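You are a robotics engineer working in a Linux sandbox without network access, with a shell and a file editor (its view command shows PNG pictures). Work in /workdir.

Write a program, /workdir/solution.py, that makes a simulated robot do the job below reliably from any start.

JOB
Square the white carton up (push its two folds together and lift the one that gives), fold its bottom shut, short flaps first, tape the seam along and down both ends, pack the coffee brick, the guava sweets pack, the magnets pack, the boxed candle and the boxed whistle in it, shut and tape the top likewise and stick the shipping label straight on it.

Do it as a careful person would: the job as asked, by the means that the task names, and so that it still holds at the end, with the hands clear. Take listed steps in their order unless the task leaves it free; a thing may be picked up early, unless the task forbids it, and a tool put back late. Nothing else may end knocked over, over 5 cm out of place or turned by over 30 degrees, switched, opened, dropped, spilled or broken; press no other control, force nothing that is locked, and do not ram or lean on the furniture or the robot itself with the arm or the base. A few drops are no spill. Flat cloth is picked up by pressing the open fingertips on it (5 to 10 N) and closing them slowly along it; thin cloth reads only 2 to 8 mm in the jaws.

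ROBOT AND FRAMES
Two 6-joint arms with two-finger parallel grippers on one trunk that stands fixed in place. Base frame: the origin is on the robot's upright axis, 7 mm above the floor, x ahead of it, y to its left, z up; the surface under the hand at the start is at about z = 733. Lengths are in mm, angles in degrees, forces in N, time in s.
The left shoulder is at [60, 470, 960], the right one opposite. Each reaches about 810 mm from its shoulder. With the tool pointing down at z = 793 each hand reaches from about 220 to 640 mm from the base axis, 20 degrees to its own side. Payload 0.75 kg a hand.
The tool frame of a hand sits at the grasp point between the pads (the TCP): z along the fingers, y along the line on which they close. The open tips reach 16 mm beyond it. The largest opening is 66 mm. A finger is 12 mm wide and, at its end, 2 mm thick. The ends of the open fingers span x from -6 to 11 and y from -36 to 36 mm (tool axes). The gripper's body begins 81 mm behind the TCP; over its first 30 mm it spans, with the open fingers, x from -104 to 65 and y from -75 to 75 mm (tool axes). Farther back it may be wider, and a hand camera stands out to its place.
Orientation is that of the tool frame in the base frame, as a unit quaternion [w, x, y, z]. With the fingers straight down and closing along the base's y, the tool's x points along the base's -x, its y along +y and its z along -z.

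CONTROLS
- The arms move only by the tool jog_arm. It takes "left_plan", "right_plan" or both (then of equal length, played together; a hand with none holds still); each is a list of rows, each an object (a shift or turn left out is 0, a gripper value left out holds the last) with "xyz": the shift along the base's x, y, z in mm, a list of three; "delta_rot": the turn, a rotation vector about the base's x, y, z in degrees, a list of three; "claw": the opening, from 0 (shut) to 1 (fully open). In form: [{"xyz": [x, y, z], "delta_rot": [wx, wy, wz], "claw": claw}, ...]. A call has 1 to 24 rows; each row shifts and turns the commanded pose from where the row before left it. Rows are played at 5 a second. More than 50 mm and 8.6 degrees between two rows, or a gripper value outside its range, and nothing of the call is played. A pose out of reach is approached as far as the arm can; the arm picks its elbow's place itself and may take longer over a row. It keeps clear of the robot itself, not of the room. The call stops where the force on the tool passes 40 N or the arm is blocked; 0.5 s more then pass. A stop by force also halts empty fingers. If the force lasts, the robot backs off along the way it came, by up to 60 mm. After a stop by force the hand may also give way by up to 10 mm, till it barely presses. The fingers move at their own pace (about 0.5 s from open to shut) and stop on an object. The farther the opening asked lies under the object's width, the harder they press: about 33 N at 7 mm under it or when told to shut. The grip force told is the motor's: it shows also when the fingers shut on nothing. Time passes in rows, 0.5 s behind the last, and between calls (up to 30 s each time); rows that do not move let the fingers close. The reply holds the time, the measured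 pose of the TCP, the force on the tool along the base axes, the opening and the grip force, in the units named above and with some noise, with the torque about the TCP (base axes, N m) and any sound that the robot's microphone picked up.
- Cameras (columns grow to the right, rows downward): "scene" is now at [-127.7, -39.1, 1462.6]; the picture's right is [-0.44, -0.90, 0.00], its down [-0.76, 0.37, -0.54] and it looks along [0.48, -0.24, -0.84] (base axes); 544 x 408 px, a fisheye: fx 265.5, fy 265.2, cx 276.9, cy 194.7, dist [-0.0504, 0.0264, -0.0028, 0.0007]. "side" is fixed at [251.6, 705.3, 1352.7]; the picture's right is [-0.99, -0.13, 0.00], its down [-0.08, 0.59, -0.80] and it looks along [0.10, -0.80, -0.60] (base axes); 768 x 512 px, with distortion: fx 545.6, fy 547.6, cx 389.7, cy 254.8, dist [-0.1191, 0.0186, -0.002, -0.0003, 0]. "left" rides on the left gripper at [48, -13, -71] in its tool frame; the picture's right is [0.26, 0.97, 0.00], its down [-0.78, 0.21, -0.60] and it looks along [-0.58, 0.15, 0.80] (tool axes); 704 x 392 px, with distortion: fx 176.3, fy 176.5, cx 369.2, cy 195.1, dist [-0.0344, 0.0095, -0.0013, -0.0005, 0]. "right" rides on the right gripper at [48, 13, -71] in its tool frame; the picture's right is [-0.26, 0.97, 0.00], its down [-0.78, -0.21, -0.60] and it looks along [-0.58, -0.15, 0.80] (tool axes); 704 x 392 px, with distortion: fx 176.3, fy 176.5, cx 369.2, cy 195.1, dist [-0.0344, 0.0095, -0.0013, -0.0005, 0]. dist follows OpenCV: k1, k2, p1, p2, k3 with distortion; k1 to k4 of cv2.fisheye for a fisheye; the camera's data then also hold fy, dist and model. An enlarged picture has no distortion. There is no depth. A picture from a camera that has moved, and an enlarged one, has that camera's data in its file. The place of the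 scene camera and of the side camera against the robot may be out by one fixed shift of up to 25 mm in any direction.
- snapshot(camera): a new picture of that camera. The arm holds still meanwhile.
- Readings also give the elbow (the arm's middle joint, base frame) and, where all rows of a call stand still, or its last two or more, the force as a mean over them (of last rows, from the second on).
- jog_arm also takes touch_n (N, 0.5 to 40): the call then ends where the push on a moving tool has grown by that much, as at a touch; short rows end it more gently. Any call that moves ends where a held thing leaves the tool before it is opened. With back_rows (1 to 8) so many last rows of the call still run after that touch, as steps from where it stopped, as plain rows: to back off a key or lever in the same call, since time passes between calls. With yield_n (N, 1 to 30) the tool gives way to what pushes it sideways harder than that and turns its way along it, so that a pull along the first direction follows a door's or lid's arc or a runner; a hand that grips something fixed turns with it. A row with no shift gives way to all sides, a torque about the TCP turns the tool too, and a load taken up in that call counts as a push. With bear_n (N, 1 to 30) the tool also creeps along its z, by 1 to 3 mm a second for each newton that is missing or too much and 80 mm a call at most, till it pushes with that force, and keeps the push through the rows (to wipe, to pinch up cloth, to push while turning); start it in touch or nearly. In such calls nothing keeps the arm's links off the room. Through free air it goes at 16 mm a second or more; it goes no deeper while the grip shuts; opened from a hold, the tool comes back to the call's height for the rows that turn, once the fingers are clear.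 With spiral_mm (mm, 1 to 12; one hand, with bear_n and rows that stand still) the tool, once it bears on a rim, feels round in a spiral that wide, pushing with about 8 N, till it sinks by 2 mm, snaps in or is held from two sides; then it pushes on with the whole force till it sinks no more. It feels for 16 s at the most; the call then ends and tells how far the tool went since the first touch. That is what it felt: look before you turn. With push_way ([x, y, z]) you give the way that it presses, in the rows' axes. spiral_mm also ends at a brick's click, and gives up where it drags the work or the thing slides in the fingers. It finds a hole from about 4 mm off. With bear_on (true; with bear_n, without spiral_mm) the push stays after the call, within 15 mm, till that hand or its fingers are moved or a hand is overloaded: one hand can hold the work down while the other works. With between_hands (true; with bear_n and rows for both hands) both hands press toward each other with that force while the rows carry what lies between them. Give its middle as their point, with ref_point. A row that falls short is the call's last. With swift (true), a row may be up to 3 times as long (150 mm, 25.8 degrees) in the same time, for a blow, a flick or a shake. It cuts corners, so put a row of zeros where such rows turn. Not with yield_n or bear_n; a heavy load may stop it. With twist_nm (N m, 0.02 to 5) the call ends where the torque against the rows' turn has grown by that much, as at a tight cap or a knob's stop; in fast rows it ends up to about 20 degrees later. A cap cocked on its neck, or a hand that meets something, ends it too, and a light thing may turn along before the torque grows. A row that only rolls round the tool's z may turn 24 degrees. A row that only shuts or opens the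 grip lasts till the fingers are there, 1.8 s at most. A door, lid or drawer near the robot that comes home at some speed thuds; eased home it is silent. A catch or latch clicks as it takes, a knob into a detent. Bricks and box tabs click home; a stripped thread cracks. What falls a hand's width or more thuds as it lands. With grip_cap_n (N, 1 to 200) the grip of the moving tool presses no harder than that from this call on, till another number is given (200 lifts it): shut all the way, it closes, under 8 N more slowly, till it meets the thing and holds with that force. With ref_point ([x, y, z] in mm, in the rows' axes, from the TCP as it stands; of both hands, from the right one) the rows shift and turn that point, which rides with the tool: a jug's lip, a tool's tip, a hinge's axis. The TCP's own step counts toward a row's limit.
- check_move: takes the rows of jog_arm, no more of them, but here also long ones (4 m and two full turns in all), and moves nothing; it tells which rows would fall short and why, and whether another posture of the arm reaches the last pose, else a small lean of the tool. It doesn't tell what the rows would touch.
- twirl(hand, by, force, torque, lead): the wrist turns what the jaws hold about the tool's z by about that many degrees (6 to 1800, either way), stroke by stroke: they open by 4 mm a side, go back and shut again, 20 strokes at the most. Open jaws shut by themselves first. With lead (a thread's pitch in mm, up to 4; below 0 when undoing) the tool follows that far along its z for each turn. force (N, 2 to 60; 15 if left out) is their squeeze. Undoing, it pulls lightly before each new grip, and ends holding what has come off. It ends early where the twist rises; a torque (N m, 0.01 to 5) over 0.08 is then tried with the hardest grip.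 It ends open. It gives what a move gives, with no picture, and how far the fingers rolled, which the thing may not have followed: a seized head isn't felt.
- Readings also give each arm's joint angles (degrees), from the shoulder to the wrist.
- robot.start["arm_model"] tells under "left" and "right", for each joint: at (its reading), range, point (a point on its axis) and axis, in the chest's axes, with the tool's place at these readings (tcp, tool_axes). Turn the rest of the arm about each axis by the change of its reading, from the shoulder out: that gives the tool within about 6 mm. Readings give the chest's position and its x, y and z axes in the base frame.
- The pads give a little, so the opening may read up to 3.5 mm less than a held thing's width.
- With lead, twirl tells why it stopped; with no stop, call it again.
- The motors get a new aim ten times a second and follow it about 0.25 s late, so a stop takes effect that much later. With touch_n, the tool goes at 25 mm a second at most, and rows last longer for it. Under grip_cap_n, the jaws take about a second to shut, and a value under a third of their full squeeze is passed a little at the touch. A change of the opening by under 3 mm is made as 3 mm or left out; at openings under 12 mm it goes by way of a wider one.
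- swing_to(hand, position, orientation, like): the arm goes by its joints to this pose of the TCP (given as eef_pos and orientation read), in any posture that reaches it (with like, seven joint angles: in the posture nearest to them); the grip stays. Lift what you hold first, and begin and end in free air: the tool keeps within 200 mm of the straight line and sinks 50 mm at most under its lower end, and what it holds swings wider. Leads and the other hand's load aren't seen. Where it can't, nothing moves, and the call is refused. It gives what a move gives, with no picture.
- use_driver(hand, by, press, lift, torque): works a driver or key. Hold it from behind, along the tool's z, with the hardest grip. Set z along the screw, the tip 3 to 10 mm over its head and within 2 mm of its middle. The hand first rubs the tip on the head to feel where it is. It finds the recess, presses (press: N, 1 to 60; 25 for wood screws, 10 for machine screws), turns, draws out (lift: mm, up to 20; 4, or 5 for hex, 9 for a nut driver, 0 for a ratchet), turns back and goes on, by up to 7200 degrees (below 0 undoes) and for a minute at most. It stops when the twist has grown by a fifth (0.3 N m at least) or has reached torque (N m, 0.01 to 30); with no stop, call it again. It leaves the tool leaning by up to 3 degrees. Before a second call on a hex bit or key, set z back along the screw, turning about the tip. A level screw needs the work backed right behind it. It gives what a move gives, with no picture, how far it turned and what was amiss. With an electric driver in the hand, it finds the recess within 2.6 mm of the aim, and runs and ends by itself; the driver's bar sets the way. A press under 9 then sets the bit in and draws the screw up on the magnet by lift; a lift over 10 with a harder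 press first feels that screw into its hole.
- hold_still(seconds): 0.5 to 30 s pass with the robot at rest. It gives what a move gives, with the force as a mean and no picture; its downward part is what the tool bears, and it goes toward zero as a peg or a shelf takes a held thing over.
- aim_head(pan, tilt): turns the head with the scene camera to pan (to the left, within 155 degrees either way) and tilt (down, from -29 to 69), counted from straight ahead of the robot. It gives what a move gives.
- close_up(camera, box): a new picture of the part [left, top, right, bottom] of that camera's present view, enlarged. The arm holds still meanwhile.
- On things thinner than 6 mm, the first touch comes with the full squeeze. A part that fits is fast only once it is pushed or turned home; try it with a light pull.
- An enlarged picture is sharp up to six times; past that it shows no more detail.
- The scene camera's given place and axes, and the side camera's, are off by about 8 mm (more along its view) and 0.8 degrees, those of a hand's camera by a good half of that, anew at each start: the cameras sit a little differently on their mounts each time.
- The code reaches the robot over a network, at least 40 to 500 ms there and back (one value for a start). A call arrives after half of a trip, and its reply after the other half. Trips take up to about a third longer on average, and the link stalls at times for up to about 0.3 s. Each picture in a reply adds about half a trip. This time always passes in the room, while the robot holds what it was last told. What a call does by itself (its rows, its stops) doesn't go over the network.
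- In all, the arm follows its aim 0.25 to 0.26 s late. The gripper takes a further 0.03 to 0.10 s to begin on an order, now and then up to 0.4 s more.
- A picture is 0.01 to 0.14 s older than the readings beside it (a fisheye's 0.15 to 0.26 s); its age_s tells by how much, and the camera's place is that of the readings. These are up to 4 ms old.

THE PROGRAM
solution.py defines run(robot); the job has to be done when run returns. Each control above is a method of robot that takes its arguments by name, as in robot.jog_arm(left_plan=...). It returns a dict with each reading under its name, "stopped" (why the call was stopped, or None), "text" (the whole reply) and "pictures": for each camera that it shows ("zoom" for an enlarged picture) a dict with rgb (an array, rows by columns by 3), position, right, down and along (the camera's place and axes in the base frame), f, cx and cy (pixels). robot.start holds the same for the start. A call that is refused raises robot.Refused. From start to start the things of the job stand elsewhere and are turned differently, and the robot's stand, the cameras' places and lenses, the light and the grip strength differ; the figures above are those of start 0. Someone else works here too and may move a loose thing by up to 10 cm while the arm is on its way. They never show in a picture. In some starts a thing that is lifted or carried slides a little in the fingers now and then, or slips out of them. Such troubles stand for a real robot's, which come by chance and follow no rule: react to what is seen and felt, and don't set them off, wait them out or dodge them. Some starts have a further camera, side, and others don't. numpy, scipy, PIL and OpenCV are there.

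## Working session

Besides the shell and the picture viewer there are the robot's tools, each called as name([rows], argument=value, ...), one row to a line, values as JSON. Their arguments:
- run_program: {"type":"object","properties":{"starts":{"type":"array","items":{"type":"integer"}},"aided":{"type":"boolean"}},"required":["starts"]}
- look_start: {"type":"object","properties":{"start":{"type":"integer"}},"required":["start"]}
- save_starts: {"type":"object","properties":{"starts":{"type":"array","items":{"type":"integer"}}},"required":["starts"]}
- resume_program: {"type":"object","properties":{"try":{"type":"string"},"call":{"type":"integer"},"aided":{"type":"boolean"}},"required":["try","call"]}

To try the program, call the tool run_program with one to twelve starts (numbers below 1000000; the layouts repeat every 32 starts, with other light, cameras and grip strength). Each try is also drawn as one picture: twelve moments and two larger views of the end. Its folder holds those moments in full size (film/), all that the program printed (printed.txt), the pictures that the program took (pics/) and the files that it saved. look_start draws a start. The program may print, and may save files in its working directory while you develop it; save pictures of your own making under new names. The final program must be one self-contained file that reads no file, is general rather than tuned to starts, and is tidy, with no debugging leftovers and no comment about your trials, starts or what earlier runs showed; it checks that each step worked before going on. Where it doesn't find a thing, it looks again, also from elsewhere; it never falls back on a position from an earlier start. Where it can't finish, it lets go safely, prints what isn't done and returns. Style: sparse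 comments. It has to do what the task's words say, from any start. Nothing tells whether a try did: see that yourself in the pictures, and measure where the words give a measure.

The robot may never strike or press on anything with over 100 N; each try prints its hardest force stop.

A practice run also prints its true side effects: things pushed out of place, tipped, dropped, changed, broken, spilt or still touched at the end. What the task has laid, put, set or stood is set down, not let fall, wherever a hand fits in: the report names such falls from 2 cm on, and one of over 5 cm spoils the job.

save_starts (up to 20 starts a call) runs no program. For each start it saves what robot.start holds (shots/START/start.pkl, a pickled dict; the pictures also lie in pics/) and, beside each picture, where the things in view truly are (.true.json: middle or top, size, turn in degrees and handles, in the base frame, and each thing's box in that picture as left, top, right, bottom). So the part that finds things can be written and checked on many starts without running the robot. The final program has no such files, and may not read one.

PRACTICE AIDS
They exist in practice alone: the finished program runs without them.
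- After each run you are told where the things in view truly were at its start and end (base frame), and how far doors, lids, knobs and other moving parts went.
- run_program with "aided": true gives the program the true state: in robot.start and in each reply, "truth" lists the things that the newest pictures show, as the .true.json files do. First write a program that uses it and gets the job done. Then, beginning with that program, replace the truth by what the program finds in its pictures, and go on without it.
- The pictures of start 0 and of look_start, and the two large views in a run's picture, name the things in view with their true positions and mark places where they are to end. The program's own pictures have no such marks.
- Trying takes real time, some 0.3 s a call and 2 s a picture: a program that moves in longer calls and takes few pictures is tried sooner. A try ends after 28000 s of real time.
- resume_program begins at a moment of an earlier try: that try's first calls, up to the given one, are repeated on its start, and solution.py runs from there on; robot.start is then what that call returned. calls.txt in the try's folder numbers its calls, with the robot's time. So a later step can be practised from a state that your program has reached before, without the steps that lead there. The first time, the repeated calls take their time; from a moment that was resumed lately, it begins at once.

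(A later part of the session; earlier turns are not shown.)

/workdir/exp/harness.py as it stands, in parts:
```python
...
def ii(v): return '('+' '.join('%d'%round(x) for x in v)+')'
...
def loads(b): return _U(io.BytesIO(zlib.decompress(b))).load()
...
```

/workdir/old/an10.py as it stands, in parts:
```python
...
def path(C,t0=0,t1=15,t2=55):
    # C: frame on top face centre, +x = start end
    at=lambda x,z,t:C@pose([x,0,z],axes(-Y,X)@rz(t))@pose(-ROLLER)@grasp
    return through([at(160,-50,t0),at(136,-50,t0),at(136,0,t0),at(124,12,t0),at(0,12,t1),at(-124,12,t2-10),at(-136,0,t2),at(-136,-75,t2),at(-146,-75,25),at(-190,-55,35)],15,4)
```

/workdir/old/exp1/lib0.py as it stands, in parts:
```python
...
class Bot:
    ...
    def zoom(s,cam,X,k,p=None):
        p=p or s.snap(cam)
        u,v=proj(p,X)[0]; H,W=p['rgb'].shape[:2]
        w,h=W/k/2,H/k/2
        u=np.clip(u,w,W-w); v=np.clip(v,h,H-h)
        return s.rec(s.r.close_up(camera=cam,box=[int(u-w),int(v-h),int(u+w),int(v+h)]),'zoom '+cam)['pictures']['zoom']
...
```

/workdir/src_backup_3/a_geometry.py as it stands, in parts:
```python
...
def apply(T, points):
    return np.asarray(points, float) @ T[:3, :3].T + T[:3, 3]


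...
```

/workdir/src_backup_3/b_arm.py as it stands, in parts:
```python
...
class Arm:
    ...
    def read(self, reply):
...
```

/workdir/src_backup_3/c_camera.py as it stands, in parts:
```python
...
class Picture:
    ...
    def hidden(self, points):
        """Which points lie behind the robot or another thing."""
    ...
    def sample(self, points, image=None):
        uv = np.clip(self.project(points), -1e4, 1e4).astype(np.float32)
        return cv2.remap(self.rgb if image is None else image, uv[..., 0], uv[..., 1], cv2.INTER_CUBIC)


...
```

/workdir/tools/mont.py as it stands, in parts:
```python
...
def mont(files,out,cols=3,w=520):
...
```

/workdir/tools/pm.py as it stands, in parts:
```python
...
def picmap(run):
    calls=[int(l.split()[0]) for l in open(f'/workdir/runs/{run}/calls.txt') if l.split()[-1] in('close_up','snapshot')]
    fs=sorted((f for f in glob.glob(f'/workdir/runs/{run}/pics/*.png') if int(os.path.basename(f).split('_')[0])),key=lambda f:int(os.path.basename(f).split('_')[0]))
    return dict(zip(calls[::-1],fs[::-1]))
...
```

View /workdir/view/ends.png

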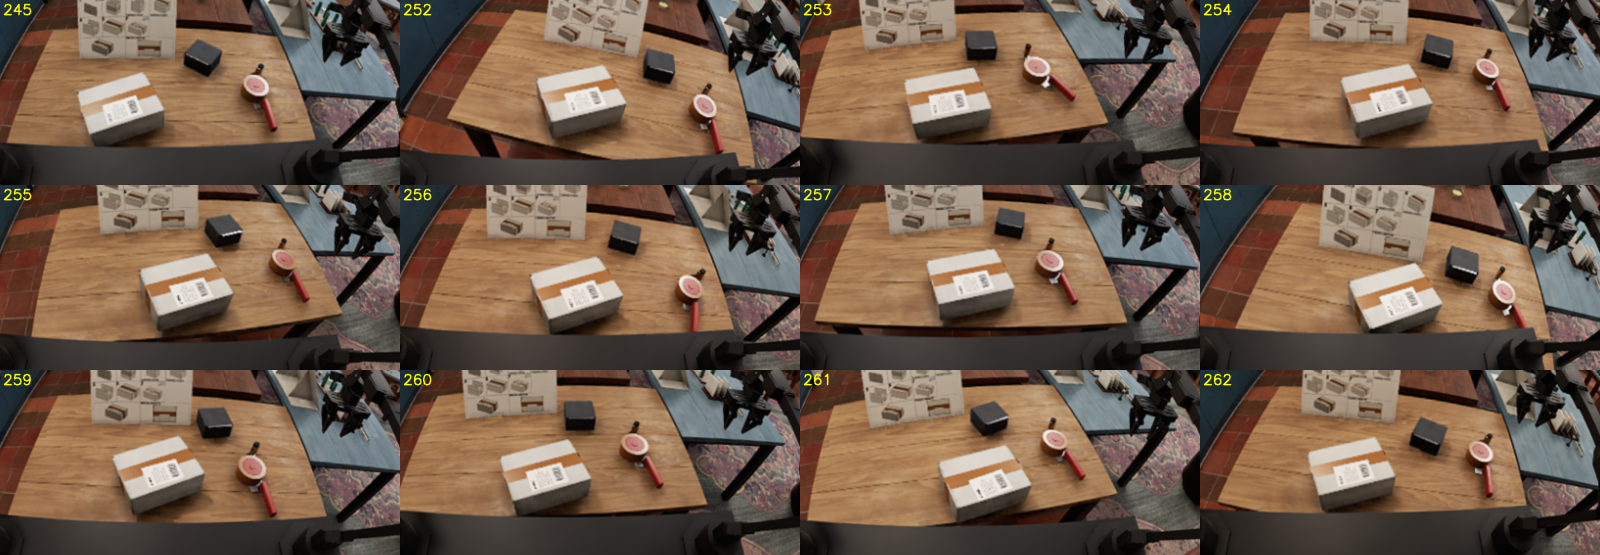

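View /workdir/view/tape.png

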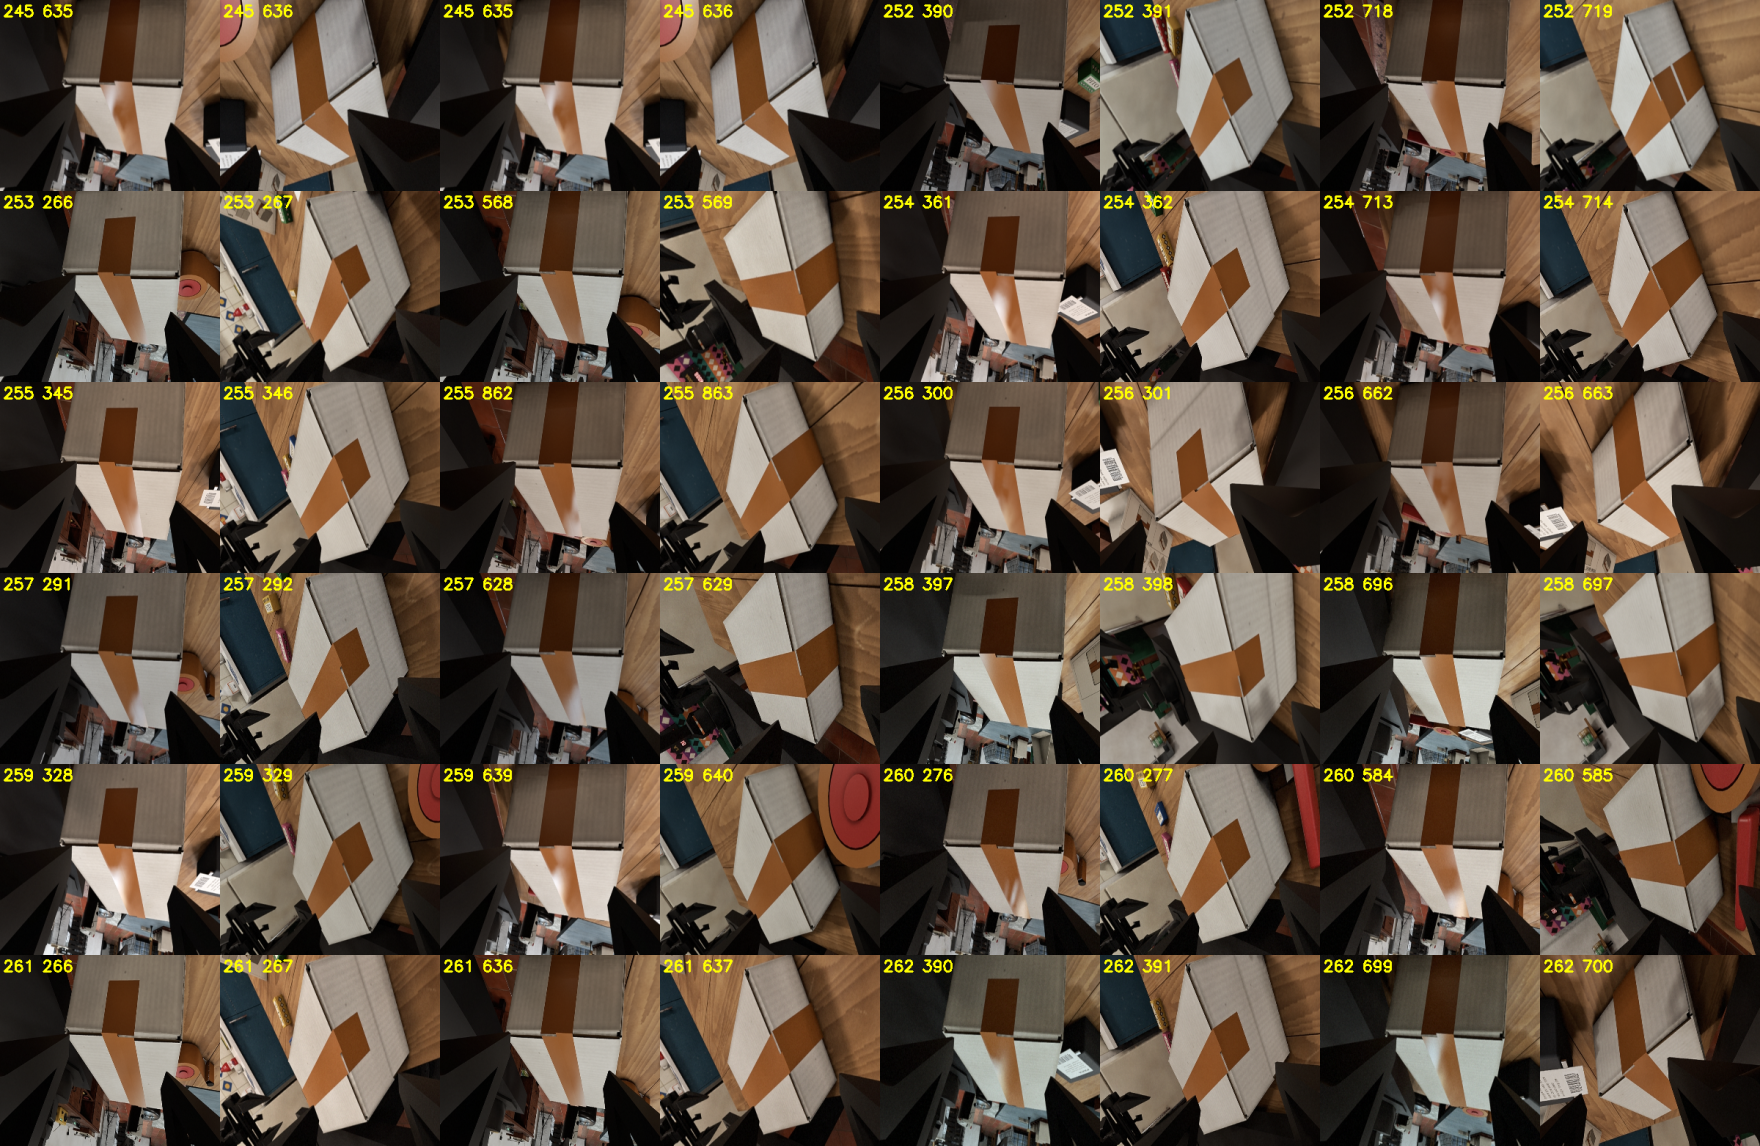

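```bash
cd /workdir; ls view | head -50; python3 - <<'E'
import cv2,sys,glob
sys.path.insert(0,'tools'); from mont import mont
a=cv2.imread('runs/141_start252/pics/719_zoom.png'); b=cv2.imread('runs/141_start252/pics/391_zoom.png'); print(a.shape)
c=cv2.imread('runs/140_start245/pics/644_zoom.png')[:140,:280]
mont([a,b],'view/m.png',2,760)
print(glob.glob('runs/00[1-9]*/pics/*zoom.png')[:40])
E
```

```text
a.png
c245.png
ends.png
m.png
m2.png
m233.png
m245.png
reg.pkl
tape.png
(390, 704, 3)
['runs/003_start0/pics/007_zoom.png', 'runs/003_start0/pics/001_zoom.png']
```

View /workdir/view/m.png

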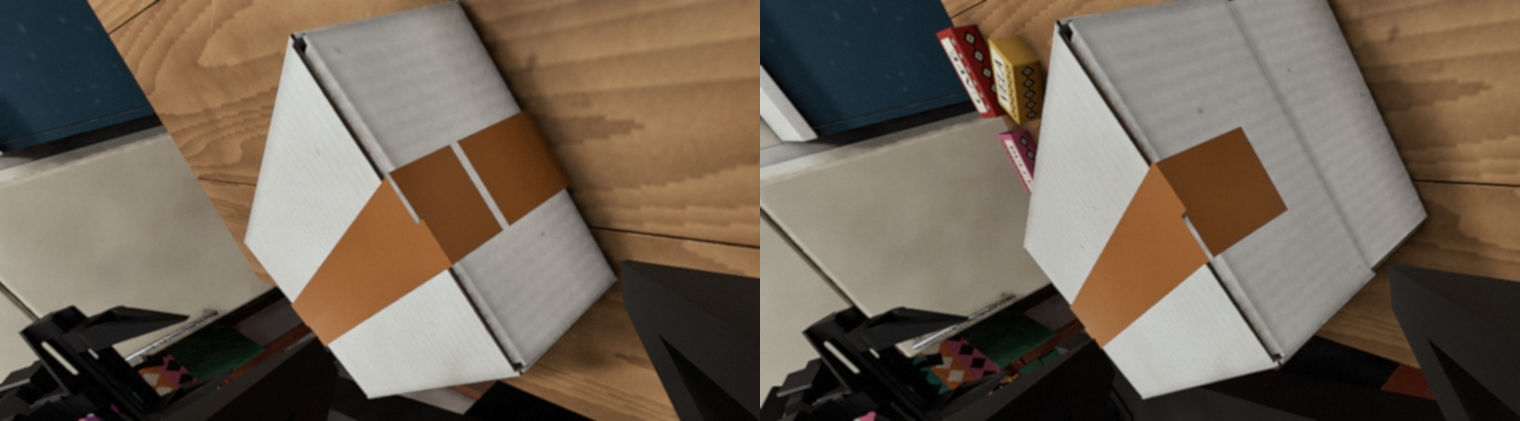

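View /workdir/runs/141_start255/film.png

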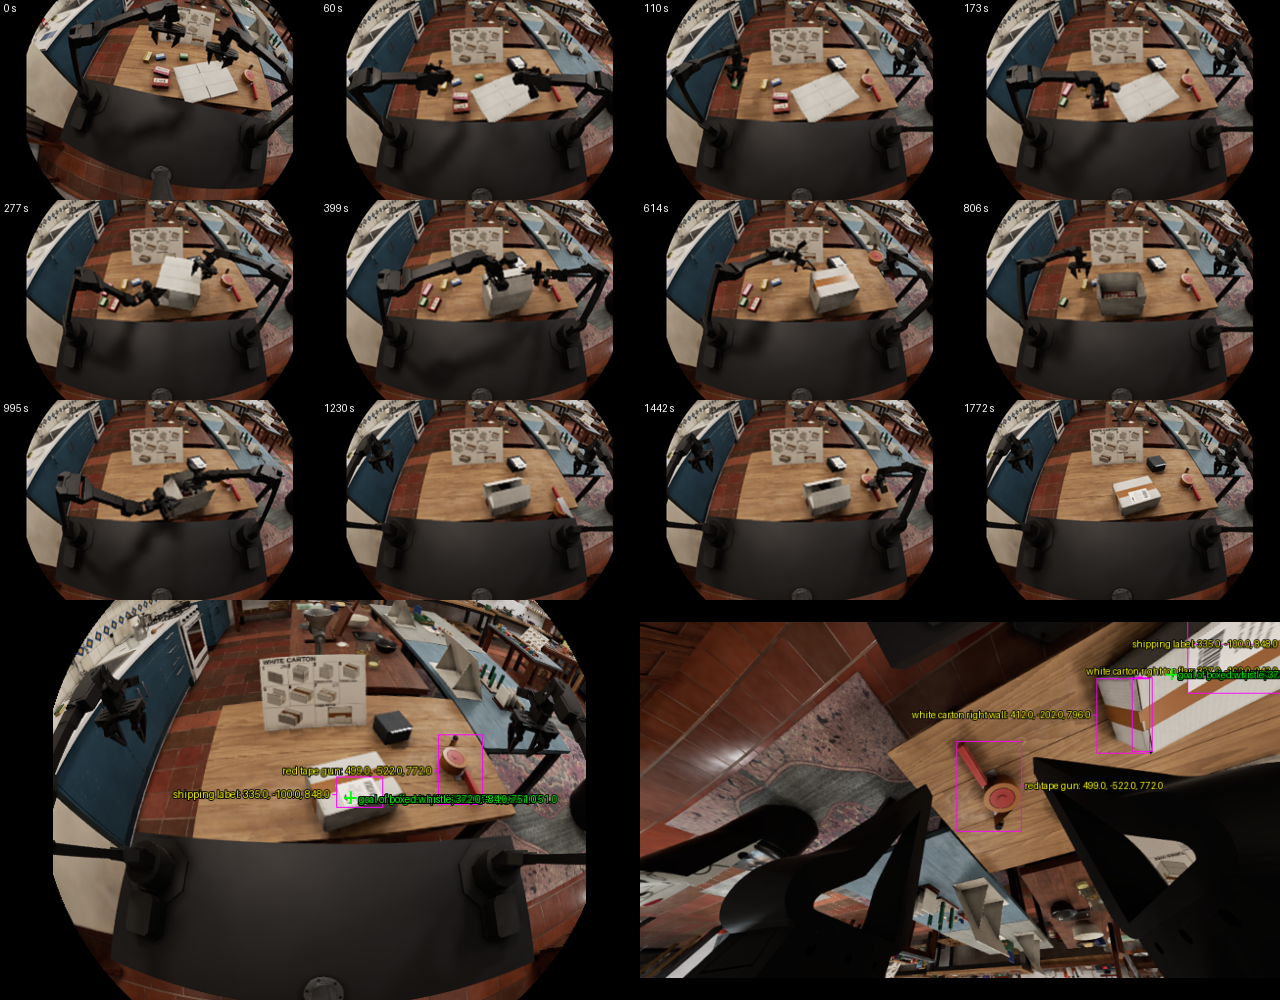

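```bash
cd /workdir; cat tools/wall1.py | cut -c1-200; grep -n "def keep" -A4 exp/*.py | head -12 | cut -c1-200; grep -n "class Picture" -A62 src/c_camera.py | cut -d- -f2- | cut -c1-170 | grep -A8 -E "def (sample|__init__|hidden)"; grep -n "def sealed" -A3 src/*.py; grep -n -E "^(HALF_LENGTH|BOARD|HEIGHT|DEPTH|FLAP)" src/*.py; ls runs/1[23]*/kp_*_tape.pkl | wc -l; grep -l "_tape.pkl" tools/*.py; sed -n '575,640p' runs/141_start255/calls.txt | awk '{printf "%s:%s:%s ",$1,int($2),substr($4,1,5)}'; ls runs/141_start255/pics | grep png | sed -n '/^6[0-9][0-9]/p' | tr '\n' ' '
```

```text
# first wall of each taping
import sys,glob,re,pickle
for pat in sys.argv[1:]:
  for d in sorted(glob.glob('/workdir/runs/'+pat+'*')):
    out=[]; h=''; tr={n:r for n,k,r,kw in pickle.load(open(d+'/trace.pkl','rb'))}; g=0
    for l in open(d+'/log.txt'):
        if 'TEXT' in l and 'heard' in l: h='r'*l.count('rip')+'S'*l.count('snap')
        if ' deep ' in l: g=tr[int(l.split()[0])]['right_gripper_force']; out.append('| w'+l.split()[3][:4])
        m=re.search(r'aim \((.*?)\) read \((.*?)\) (\S+) \((.*?)\) F \((.*?)\) ([\d.]+) \((.*?)\)',l)
        if m:
            if m[1]=='-128 0 -8': out.append('%s>%s,%s%s'%(m[2].split()[0][1:],m[4][1:].replace(' ',','),m[6][:4],h))
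            h=''
    if out: print(d[-2:],'g%.0f'%g,*out[:12])
exp/harness.py:50:def keep(name,*o): open('kp_%04d_%s.pkl'%(SPY.n,name),'wb').write(dumps((o,{k:SPY.T[k] for k in SPY.fresh})))
exp/harness.py-51-def shot(b,name,cam='side',at=None,size=300):
exp/harness.py-52-    if cam=='side':
exp/harness.py-53-        if at is None: rgb=SPY.snapshot(camera='side')['pictures']['side']['rgb']
exp/harness.py-54-        else:
    def __init__(self, data):
        self.data = data
        self.rgb = np.ascontiguousarray(data["rgb"], np.uint8)
        self.focal = vec(data["f"], data.get("fy", data["f"]))
        self.centre = vec(data["cx"], data["cy"])
        self.dist = data.get("dist")
        R = np.stack([data["right"], data["down"], data["along"]], 1)
        self.pose = self.read_pose = pose(data["position"], rot(rotvec(R)))
        self.read_q = None
--
    def hidden(self, points):
        """Which points lie behind the robot or another thing."""
        rays = points.reshape(-1, 3) - self.eye
        length = norm(rays, axis=1)[:, None]
        centres, radii = self.spheres[0] - self.eye, self.spheres[1]
        distance = norm(centres, axis=1)
        along = np.float32(rays / length) @ np.float32(centres.T)
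        hidden = ((along > np.sqrt(np.abs(distance**2 - radii**2))) & (along + radii / 2 < length) & (distance > radii + 12)).any(1)
        for T, size in self.boxes:
--
    def sample(self, points, image=None):
        uv = np.clip(self.project(points), -1e4, 1e4).astype(np.float32)
        return cv2.remap(self.rgb if image is None else image, uv[..., 0], uv[..., 1], cv2.INTER_CUBIC)


class Plan:
    """A grid on a level plane, for views from straight above."""
src/g_sight.py:117:def sealed(folds):
src/g_sight.py-118-    """Only flaps that are known to be taped down are given a fold of exactly 90."""
src/g_sight.py-119-    return bool(np.all(folds == 90))
src/g_sight.py-120-
src/e_room.py:42:HALF_LENGTH, HALF_WIDTH, HALF_HEIGHT, FLAP, BOARD = 122.0, 87.0, 50.5, 86.5, 4.0
103
575:1180:close 576:1181:close 577:1185:jog_a 578:1186:close 579:1186:close 580:1187:close 581:1187:snaps 582:1187:snaps 583:1189:close 584:1190:close 585:1190:close 586:1191:close 587:1191:close 588:1191:close 589:1192:close 590:1192:close 591:1193:close 592:1193:close 593:1194:close 594:1194:close 595:1199:jog_a 596:1199:close 597:1200:close 598:1200:close 599:1201:snaps 600:1201:snaps 601:1202:close 602:1202:close 603:1203:close 604:1230:close 605:1235:jog_a 606:1235:close 607:1236:snaps 608:1238:jog_a 609:1240:jog_a 610:1241:jog_a 611:1246:jog_a 612:1252:jog_a 613:1256:jog_a 614:1261:jog_a 615:1264:jog_a 616:1267:jog_a 617:1269:jog_a 618:1274:jog_a 619:1280:jog_a 620:1280:close 621:1280:close 622:1281:close 623:1281:close 624:1282:close 625:1282:close 626:1284:close 627:1284:close 628:1285:close 629:1285:close 630:1286:snaps 631:1286:snaps 632:1288:close 633:1288:close 634:1289:close 635:1289:close 636:1290:close 637:1290:close 638:1291:close 639:1291:close 640:1292:close 607_zoom.png 608_zoom.png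 609_zoom.png 610_zoom.png 611_zoom.png 612_zoom.png 613_zoom.png 614_zoom.png 615_zoom.png 616_zoom.png 617_left.png 618_right.png 619_zoom.png 620_zoom.png 621_zoom.png 622_zoom.png 623_zoom.png 624_zoom.png 625_zoom.png 626_zoom.png 627_zoom.png 628_zoom.png 629_zoom.png 630_zoom.png 632_zoom.png 633_zoom.png 634_zoom.png 635_left.png 636_right.png 637_zoom.png 638_zoom.png 639_zoom.png 640_zoom.png 641_zoom.png 642_zoom.png 643_zoom.png 644_zoom.png 645_zoom.png 646_zoom.png 647_zoom.png 648_zoom.png 650_zoom.png 651_zoom.png 652_zoom.png 653_left.png 654_right.png 655_zoom.png 656_zoom.png 657_zoom.png 658_zoom.png 661_zoom.png 662_right.png 675_zoom.png 676_zoom.png 677_zoom.png 678_zoom.png 679_zoom.png 680_zoom.png 681_zoom.png 682_zoom.png 683_zoom.png 684_zoom.png 685_left.png 686_right.png 687_zoom.png 688_zoom.png 689_zoom.png 690_zoom.png 691_zoom.png 692_zoom.png 693_zoom.png 694_zoom.png 695_zoom.png 696_zoom.png 697_zoom.png 698_zoom.png 
```

```bash
cd /workdir && sed -n '535,576p' runs/141_start255/calls.txt | awk '{printf "%s:%s:%s ",$1,int($2),substr($4,1,5)}'; echo; ls runs/141_start255/pics | grep png | sed -n '/^5[6-9][0-9]/p;/^60[0-6]/p' | tr '\n' ' '; echo; for s in runs/141_start*; do echo ${s: -3} $(grep hold_still $s/calls.txt | awk '{printf "%s@%ds ",$1,$2}'); done; cat tools/sub.py | head -20; grep -l "kp_" tools/*.py | head; sed -n 1,14p tools/dryall.py | cut -c1-220; grep -n -E "def (dumps|loads)" -A6 exp/harness.py | cut -c1-200; python3 tools/wall1.py 132 133 | cut -c1-150
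```

```text
535:1124:close 536:1125:close 537:1125:close 538:1126:close 539:1131:jog_a 540:1131:close 541:1131:snaps 542:1133:jog_a 543:1135:jog_a 544:1137:jog_a 545:1139:jog_a 546:1143:jog_a 547:1148:jog_a 548:1153:jog_a 549:1157:jog_a 550:1161:jog_a 551:1162:jog_a 552:1168:jog_a 553:1168:close 554:1168:close 555:1169:close 556:1169:close 557:1170:close 558:1170:close 559:1172:close 560:1172:close 561:1172:close 562:1173:close 563:1173:snaps 564:1174:snaps 565:1175:close 566:1176:close 567:1176:close 568:1177:close 569:1177:close 570:1178:close 571:1178:close 572:1179:close 573:1179:close 574:1180:close 575:1180:close 576:1181:close 
561_zoom.png 562_zoom.png 578_zoom.png 583_zoom.png 584_zoom.png 585_zoom.png 586_zoom.png 587_zoom.png 588_zoom.png 589_zoom.png 590_zoom.png 591_zoom.png 593_zoom.png 594_right.png 
245 3@5s 241@537s
252 3@6s 80@123s
253 4@10s
254 3@7s 69@122s 456@897s
255 3@8s 520@1099s
256 3@8s 367@858s
257 4@8s
258 4@8s
259 3@8s
260 4@9s 336@655s
261 4@10s 291@660s
262 3@7s
def sub(f,a,b,n=1):
    f='/workdir/'+f; s=open(f).read(); assert a in s,(f,a); open(f,'w').write(s.replace(a,b) if n==0 else s.replace(a,b,n))
def cut(f,a,b,new):
    f='/workdir/'+f; s=open(f).read(); i=s.index(a); j=s.index(b,i) if b else len(s); open(f,'w').write(s[:i]+new+s[j:])
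tools/cal.py
tools/lab.py
tools/vis.py
import os; os.environ['OMP_NUM_THREADS']=os.environ['OPENBLAS_NUM_THREADS']='1'
exec(open('/workdir/tools/load.py').read()); exec(open('/workdir/tools/fake.py').read())
J=pickle.load(open('/workdir/shots/jobs.pkl','rb')); V='-v' in sys.argv
def mk(s):
    global SPY
    SPY=Fake(); SPY.T={}; _LOG.clear(); b=Body(type('R',(),{'start':start(s%32)}))
    for a in b.arms: a.aim=PARKED
    b.call('x'); job=Job(b,0); vars(job).update(pickle.loads(pickle.dumps(J[s%32])))
    if s>31:
        r=np.random.default_rng(s); d=ST.get(s%1024,0*Z)+r.normal(size=3)*[3,3,0]; M=pose(d,rz(r.normal()*.4))
        job.table+=d[2]; job.top=(M@job.top[0],job.top[1]); job.leaflet=[(M@T,z) for T,z in job.leaflet]; job.things={n:(M@T,z) for n,(T,z) in job.things.items()}
        for k in 'carton gun gun_home label'.split(): setattr(job,k,M@getattr(job,k))
        for a in b.arms: a.error=r.normal(size=6)*[.9,.3,.5,2.5,1.4,2.3]
        b.call('x')
44:def dumps(o):
45-    f=io.BytesIO(); _P(f).dump(o); return zlib.compress(f.getvalue(),3)
46:def loads(b): return _U(io.BytesIO(zlib.decompress(b))).load()
47-def checkpoint(name,state):
48-    SPY.hold_still(seconds=.5); slim(state[0]); state[1].overview=[]
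49-    open('ck_%s_%d.pkl'%(name,SPY.n),'wb').write(dumps((state,SPY.T))); log('CHECKPOINT',name,'real %.0f'%(time.time()-_T0))
50-def keep(name,*o): open('kp_%04d_%s.pkl'%(SPY.n,name),'wb').write(dumps((o,{k:SPY.T[k] for k in SPY.fresh})))
51-def shot(b,name,cam='side',at=None,size=300):
52-    if cam=='side':
04 g33 | w11.8 129>135,0,-17,11.5r | w12.0 128>135,14,-23,12.2 | w12.0 126>132,10,-15,12.2r
05 g33 | w12.2 132>136,2,-12,13.0r | w11.9 132>135,6,-12,11.9r
06 g27 | w11.9 129>134,2,-12,12.6r | w11.9 127>134,5,-15,12.9r
07 g33 | w12.0 132>136,7,-13,12.8r | w12.0 132>133,6,-12,12.5r
08 g21 | w12.1 122>135,3,-13,13.9r | w11.9 124>134,7,-13,13.0r
09 g26 | w12.0 128>134,4,-14,13.6r | w12.0 125>135,7,-15,12.9r
10 g33 | w11.5 132>134,4,-13,12.1r | w11.8 129>134,5,-15,12.4r
11 g22 | w11.4 127>134,1,-12,13.2r | w11.6 127>133,2,-10,12.2r
12 g33 | w12.1 130>135,5,-15,12.5r | w12.1 130>134,4,-14,11.7r
13 g22 | w12.1 126>136,2,-11,13.8r | w12.2 127>135,3,-11,12.9r
14 g33 | w12.8 130>134,9,-11,14.1r | w12.5 127>135,8,-14,13.0r
15 g32 | w12.2 133>137,7,-10,12.9r | w12.2 127>135,11,-13,12.2r
16 g31 | w12.2 134>136,2,-11,12.4r | w12.4 128>135,8,-12,12.7r
17 g25 | w12.3 127>135,8,-13,13.8r | w12.3 127>136,6,-14,13.5r
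18 g33 | w12.8 129>138,11,-7,13.4r | w12.5 126>135,10,-8,12.5r
19 g33 | w11.3 130>135,5,-14,11.9r | w11.5 131>136,3,-15,11.5r
20 g25 | w12.7 127>133,2,-13,12.7r | w12.2 126>135,3,-16,12.2r
21 g29 | w11.6 131>133,3,-12,12.8r | w11.0 132>133,10,-12,11.0r
22 g33 | w11.9 135>134,-2,-13,11.3r | w12.2 132>134,1,-11,11.9r
23 g22 | w11.8 127>134,8,-13,13.0r | w11.5 122>136,8,-17,13.2rS 124>133,7,-15,13.0r
25 g33 | w11.6 133>135,1,-15,12.2r | w11.6 130>133,-4,-16,11.2r
26 g33 | w11.4 130>133,4,-12,12.6r | w11.7 131>135,5,-19,11.7
27 g31 | w11.4 128>134,4,-15,12.4r | w12.0 129>135,4,-16,12.1r
```

```bash
cd /workdir && cat tools/pm.py | cut -c1-200; cat tools/load.py | cut -c1-200; cat > tools/tail.py <<'E'
exec(open('/workdir/tools/load.py').read())
import glob
def profile(lid,p,x,zs):
    pts=apply(lid,np.array([[(x,y,z) for z in zs] for y in (-10,10,-44,44)],float))
    r,_,b=np.float32(p.sample(pts)).T
    brown=((r-b)/(r+b+20)).T
    return brown[:2].mean(0)-np.median(brown[2:],1).mean(), p.hidden(pts+8*Z).mean()
for d in sorted(glob.glob('/workdir/runs/1[23]*')):
    fs=sorted(glob.glob(d+'/kp_*_tape.pkl')); flip=glob.glob(d+'/ck_flip_*')
    for f in fs:
        if not flip or int(f.split('_')[-2])<int(flip[0].split('_')[-1][:-4]): continue
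        (lid,ps),_=loads(open(f,'rb').read()); out=[]
        for (data,T),x in zip(ps[1:],(126,-126)):
            p=Picture(data); p.pose=T; p.spheres=(np.zeros((1,3)),np.zeros(1)); p.boxes=[]
            c,h=profile(lid,p,x,np.arange(-22,-62,-1.)); out.append('%3d/%3d'%(100*c.min(),100*np.median(c)))
        print(d[-3:],*out,end=' | ')
im=np.float32(cv2.imread('/workdir/runs/141_start252/pics/719_zoom.png'))
uv=np.linspace((405,195),(480,158),40); c=np.array([im[int(round(v)),int(round(u))] for u,v in uv])
print('\n',ii(100*(c[:,2]-c[:,0])/(c[:,2]+c[:,0]+20)))
E
python3 tools/tail.py; grep -n "^CAMERAS" src/*.py; grep -n "def face_ends" -B1 -A1 src/r_tape.py; grep -n "def look" -A22 src/m_job.py | cut -c1-190 | head -60
```

```text
# pm.py run call... : picture files of these calls
import sys,glob,os,re
def picmap(run):
    calls=[int(l.split()[0]) for l in open(f'/workdir/runs/{run}/calls.txt') if l.split()[-1] in('close_up','snapshot')]
    fs=sorted((f for f in glob.glob(f'/workdir/runs/{run}/pics/*.png') if int(os.path.basename(f).split('_')[0])),key=lambda f:int(os.path.basename(f).split('_')[0]))
    return dict(zip(calls[::-1],fs[::-1]))
if __name__=='__main__':
    m=picmap(sys.argv[1]); print(*[m[int(c)] for c in sys.argv[2:]])
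import glob,pickle,sys,json,time,re
sys.path.insert(0,'/workdir/tools')
from truth import *
from mont import mont
for _f in sorted(glob.glob('/workdir/src/*.py')): exec(compile(open(_f).read(),_f,'exec'))
np.set_printoptions(precision=2,suppress=True,linewidth=200)
exec(open('/workdir/exp/harness.py').read()); exec(open('/workdir/exp/lib1.py').read()); SPY=None
np.set_printoptions(precision=2,suppress=True,linewidth=200)
def kept(pat): return [loads(open(f,'rb').read()) for f in sorted(glob.glob('/workdir/runs/'+pat))]
def ortho(p,F,xr,yr,z,res=4,grid=10):
    xs=np.arange(xr[0],xr[1],1/res); ys=np.arange(yr[1],yr[0],-1/res)
    P=np.stack([*np.meshgrid(xs,ys),np.full((len(ys),len(xs)),z)],-1)
    im=p.sample(apply(F,P))[...,::-1].copy(); ov=im.copy()
    for x in range(xr[0],xr[1],grid):
        cv2.line(ov,(int((x-xr[0])*res),0),(int((x-xr[0])*res),9999),(255,255,0),1)
        if x%(2*grid)==0:
            for i in(im,ov): cv2.putText(i,str(x),(int((x-xr[0])*res),12),0,.4,(255,255,255))
    for y in range(yr[0],yr[1],grid):
        cv2.line(ov,(0,int((yr[1]-y)*res)),(9999,int((yr[1]-y)*res)),(255,255,0),1)
        if y%(2*grid)==0:
            for i in(im,ov): cv2.putText(i,str(y),(0,int((yr[1]-y)*res)),0,.4,(255,255,255))
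    return cv2.addWeighted(im,.7,ov,.3,0)
def arms():
    st=start(0); A=Arm('left',st),Arm('right',st)
    for a in A: a.aim=PARKED
    return A
def draw(sph,boxes,at=(380,0,900),k=.75,size=(520,440),views=((0,90),(0,0),(90,0)),text=''):
    out=[]
    for az,el in views:
        R=rz(az)@ry(el); right,up,dep=-R[:,1],R[:,2],R[:,0]
        im=np.full((size[1],size[0],3),255,np.uint8)
        px=lambda P:np.int32(np.c_[(P-at)@right*k+size[0]/2,-(P-at)@up*k+size[1]/2])
        for (c,r),col in zip(sph,((200,120,60),(60,60,200))):
            c=c.reshape(-1,3); r=np.resize(r,len(c)); g=gaps(c,r,boxes)
            for p,rr,gg in zip(px(c),r,g): cv2.circle(im,tuple(map(int,p)),max(1,int(rr*k)),col if gg>-1 else (255,0,255),1 if gg>-1 else 2)
        for T,s in boxes:
            P=px(apply(T,box_corners(s)))
            for i in range(8):
                for b_ in(1,2,4):
                    if not i&b_: cv2.line(im,tuple(map(int,P[i])),tuple(map(int,P[i|b_])),(0,0,0))
        cv2.putText(im,text,(3,14),0,.5,(0,100,0)); im[-1]=0; im[:,-1]=0; out.append(im)
    return np.hstack(out)
def replay(run,ck):
    global SPY
    class S: T={}; fresh=set(); n=0; t=0
    SPY=S(); st,SPY.T=loads(open(glob.glob(f'/workdir/runs/{ck}')[0],'rb').read()); b=st[0]
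    for n,k,r,kw in pickle.load(open(glob.glob(f'/workdir/runs/{run}*/trace.pkl')[0],'rb')):
        Spy.note(SPY,r); SPY.n=n; SPY.t=r.get('time_s',0)
        if 'left_eef_pos' in r:
            for a in b.arms: a.read(r)
            yield n,k,b,kw
145  28/ 30  48/ 50 | 151  30/ 37  46/ 49 | 152  31/ 33  47/ 50 | 153  33/ 39  46/ 48 | 154  31/ 33  50/ 52 | 155  28/ 30  48/ 49 | 156  41/ 45  43/ 46 | 157  35/ 40  48/ 50 | 158  29/ 32  46/ 48 | 159  33/ 39  45/ 48 | 161  43/ 46  49/ 52 | 186  32/ 35  50/ 52 | 187  43/ 46  42/ 45 | 188  39/ 44  43/ 46 | 193  43/ 47  47/ 49 | 194  39/ 42  45/ 47 | 195  34/ 37  47/ 49 | 196  47/ 50  50/ 52 | 197  34/ 39  46/ 48 | 198  30/ 35  49/ 50 | 199  34/ 40  47/ 49 | 201  28/ 32  47/ 49 | 202  29/ 32  48/ 48 | 203  30/ 32  48/ 49 | 204  42/ 46   0/  0 | 204  43/ 46  45/ 48 | 205  32/ 34  48/ 54 | 206  31/ 35  46/ 48 | 207  28/ 31  48/ 49 | 208  27/ 33  41/ 46 | 209  27/ 30  46/ 49 | 210  29/ 34  49/ 50 | 211  45/ 46  51/ 52 | 212  33/ 39  46/ 50 | 213  33/ 41  48/ 49 | 214  34/ 40  46/ 48 | 215  30/ 36  47/ 49 | 216  28/ 30  48/ 49 | 217  30/ 35  48/ 49 | 218  30/ 35  50/ 51 | 219  29/ 32  48/ 49 | 220  40/ 44  42/ 46 | 221  33/ 38  49/ 51 | 222  30/ 33  47/ 48 | 223  32/ 38  46/ 47 | 225  43/ 47  48/ 50 | 226  38/ 42  45/ 47 | 227  27/ 31  51/ 52 | 161  42/ 47  49/ 52 | 224  45/ 48  42/ 46 | 
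 (47 47 46 45 47 47 45 47 48 46 48 46 48 48 48 47 49 48 48 33 12 3 3 11 46 52 53 55 52 54 54 54 54 54 53 55 55 54 54 56)
src/m_job.py:3:CAMERAS = "scene", "left", "right"
320-
321:def face_ends(job):
322-    def facing(arm, roll, aside):
70:    def look(self, camera, name=None, points=None):
71-        """A picture, enlarged around the points if they are far, with all that may hide the named thing in it."""
72-        body = self.body
73-        wide = points is None or camera != "scene" and norm(points.mean(0) - getattr(body, camera).pose[:3, 3]) < 180
74-        picture = body.snapshot(camera) if wide else body.close_up(camera, points)
75-        picture.balanced = np.float32(picture.rgb * body.balance[camera])
76-        centres, radii = zip(*[arm_spheres(arm, arm.q, arm.width, bare=True) for arm in body.arms])
77-        picture.spheres = np.hstack(centres)[0], np.hstack(radii)
78-        picture.boxes = [(self.platform[0], self.platform[1] + 4)] + (self.room(name)[2:] if name else [])
79-        return picture
80-
81-    def whole_table(self):
82-        parts = TABLE_PARTS + [part for part in OUTER_PARTS if self.inland(part.mean(0)) > 0]
83-        self.overview = self.overview or [self.look("scene", None, part + self.table * Z) for part in parts]
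84-        return self.overview
85-
86-    def likely(self, name, height, outlines, turns, pictures):
87-        plan = Plan(self.table + height, (100, -1070), (860, 930), 4.0)
88-        alike = [box for other, box in self.things.items() if other != name and THINGS[other][1] in outlines]
89-        free = np.minimum(self.inland(plan.points) + 25, gaps(plan.points, 0, self.fixtures(name) + alike)) > 12
90-        return candidates(pictures, plan, outlines, turns, 3, free)
91-
92-    def seek(self, name, span, refine, expected, guesses=None, hands=(), solids=None):
--
260:    def look_round(self):
261-        """What is hidden is taken to lie where it was last seen."""
262-        for see in self.sightings():
263-            with suppress(Failed):
264-                see(anywhere=True)
265-            self.park()
```

```bash
cd /workdir && python3 - <<'E'
import sys,json,cv2
sys.path.insert(0,'tools'); from pm import picmap; from mont import mont
out=[]
for s,c in (245,241),(252,80),(254,69),(254,456),(255,520),(256,367),(260,336),(261,291):
    run=f'141_start{s}'; m=picmap(run); L=[l.split() for l in open(f'runs/{run}/calls.txt')]
    print(s,c,' '.join(l[0]+l[-1][:2] for l in L if c-12<=int(l[0])<=c+4))
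    before=sorted(k for k in m if k<c)[-2:]; after=sorted(k for k in m if k>c)[:1]
    for k in before+after:
        im=cv2.resize(cv2.imread(m[k]),(300,240)); cv2.putText(im,f'{s} {k}',(4,20),0,.6,(0,255,255),2); out.append(im)
mont(out,'view/m.png',6,280)
E
```

```text
245 241 229jo 230jo 231jo 232jo 233jo 234jo 235jo 236jo 237jo 238jo 239jo 240jo 241ho 242jo 243jo 244jo 245jo
252 80 68cl 69sn 70jo 71cl 72sn 73jo 74jo 75jo 76jo 77jo 78cl 79sn 80ho 81jo 82jo 83cl 84jo
254 69 57jo 58cl 59sn 60jo 61jo 62jo 63jo 64cl 65sn 66jo 67cl 68sn 69ho 70jo 71jo 72cl 73jo
254 456 444sn 445jo 446jo 447cl 448sn 449jo 450jo 451cl 452sn 453jo 454jo 455jo 456ho 457jo 458jo 459cl 460jo
255 520 508jo 509cl 510cl 511jo 512jo 513jo 514jo 515jo 516jo 517jo 518jo 519jo 520ho 521jo 522jo 523jo 524jo
256 367 355cl 356jo 357jo 358cl 359sn 360jo 361cl 362sn 363jo 364jo 365jo 366jo 367ho 368jo 369jo 370cl 371jo
260 336 324cl 325sn 326jo 327jo 328jo 329jo 330cl 331cl 332jo 333jo 334cl 335sn 336ho 337jo 338jo 339cl 340jo
261 291 279jo 280jo 281cl 282sn 283jo 284cl 285sn 286jo 287jo 288jo 289cl 290jo 291ho 292jo 293jo 294cl 295jo
```

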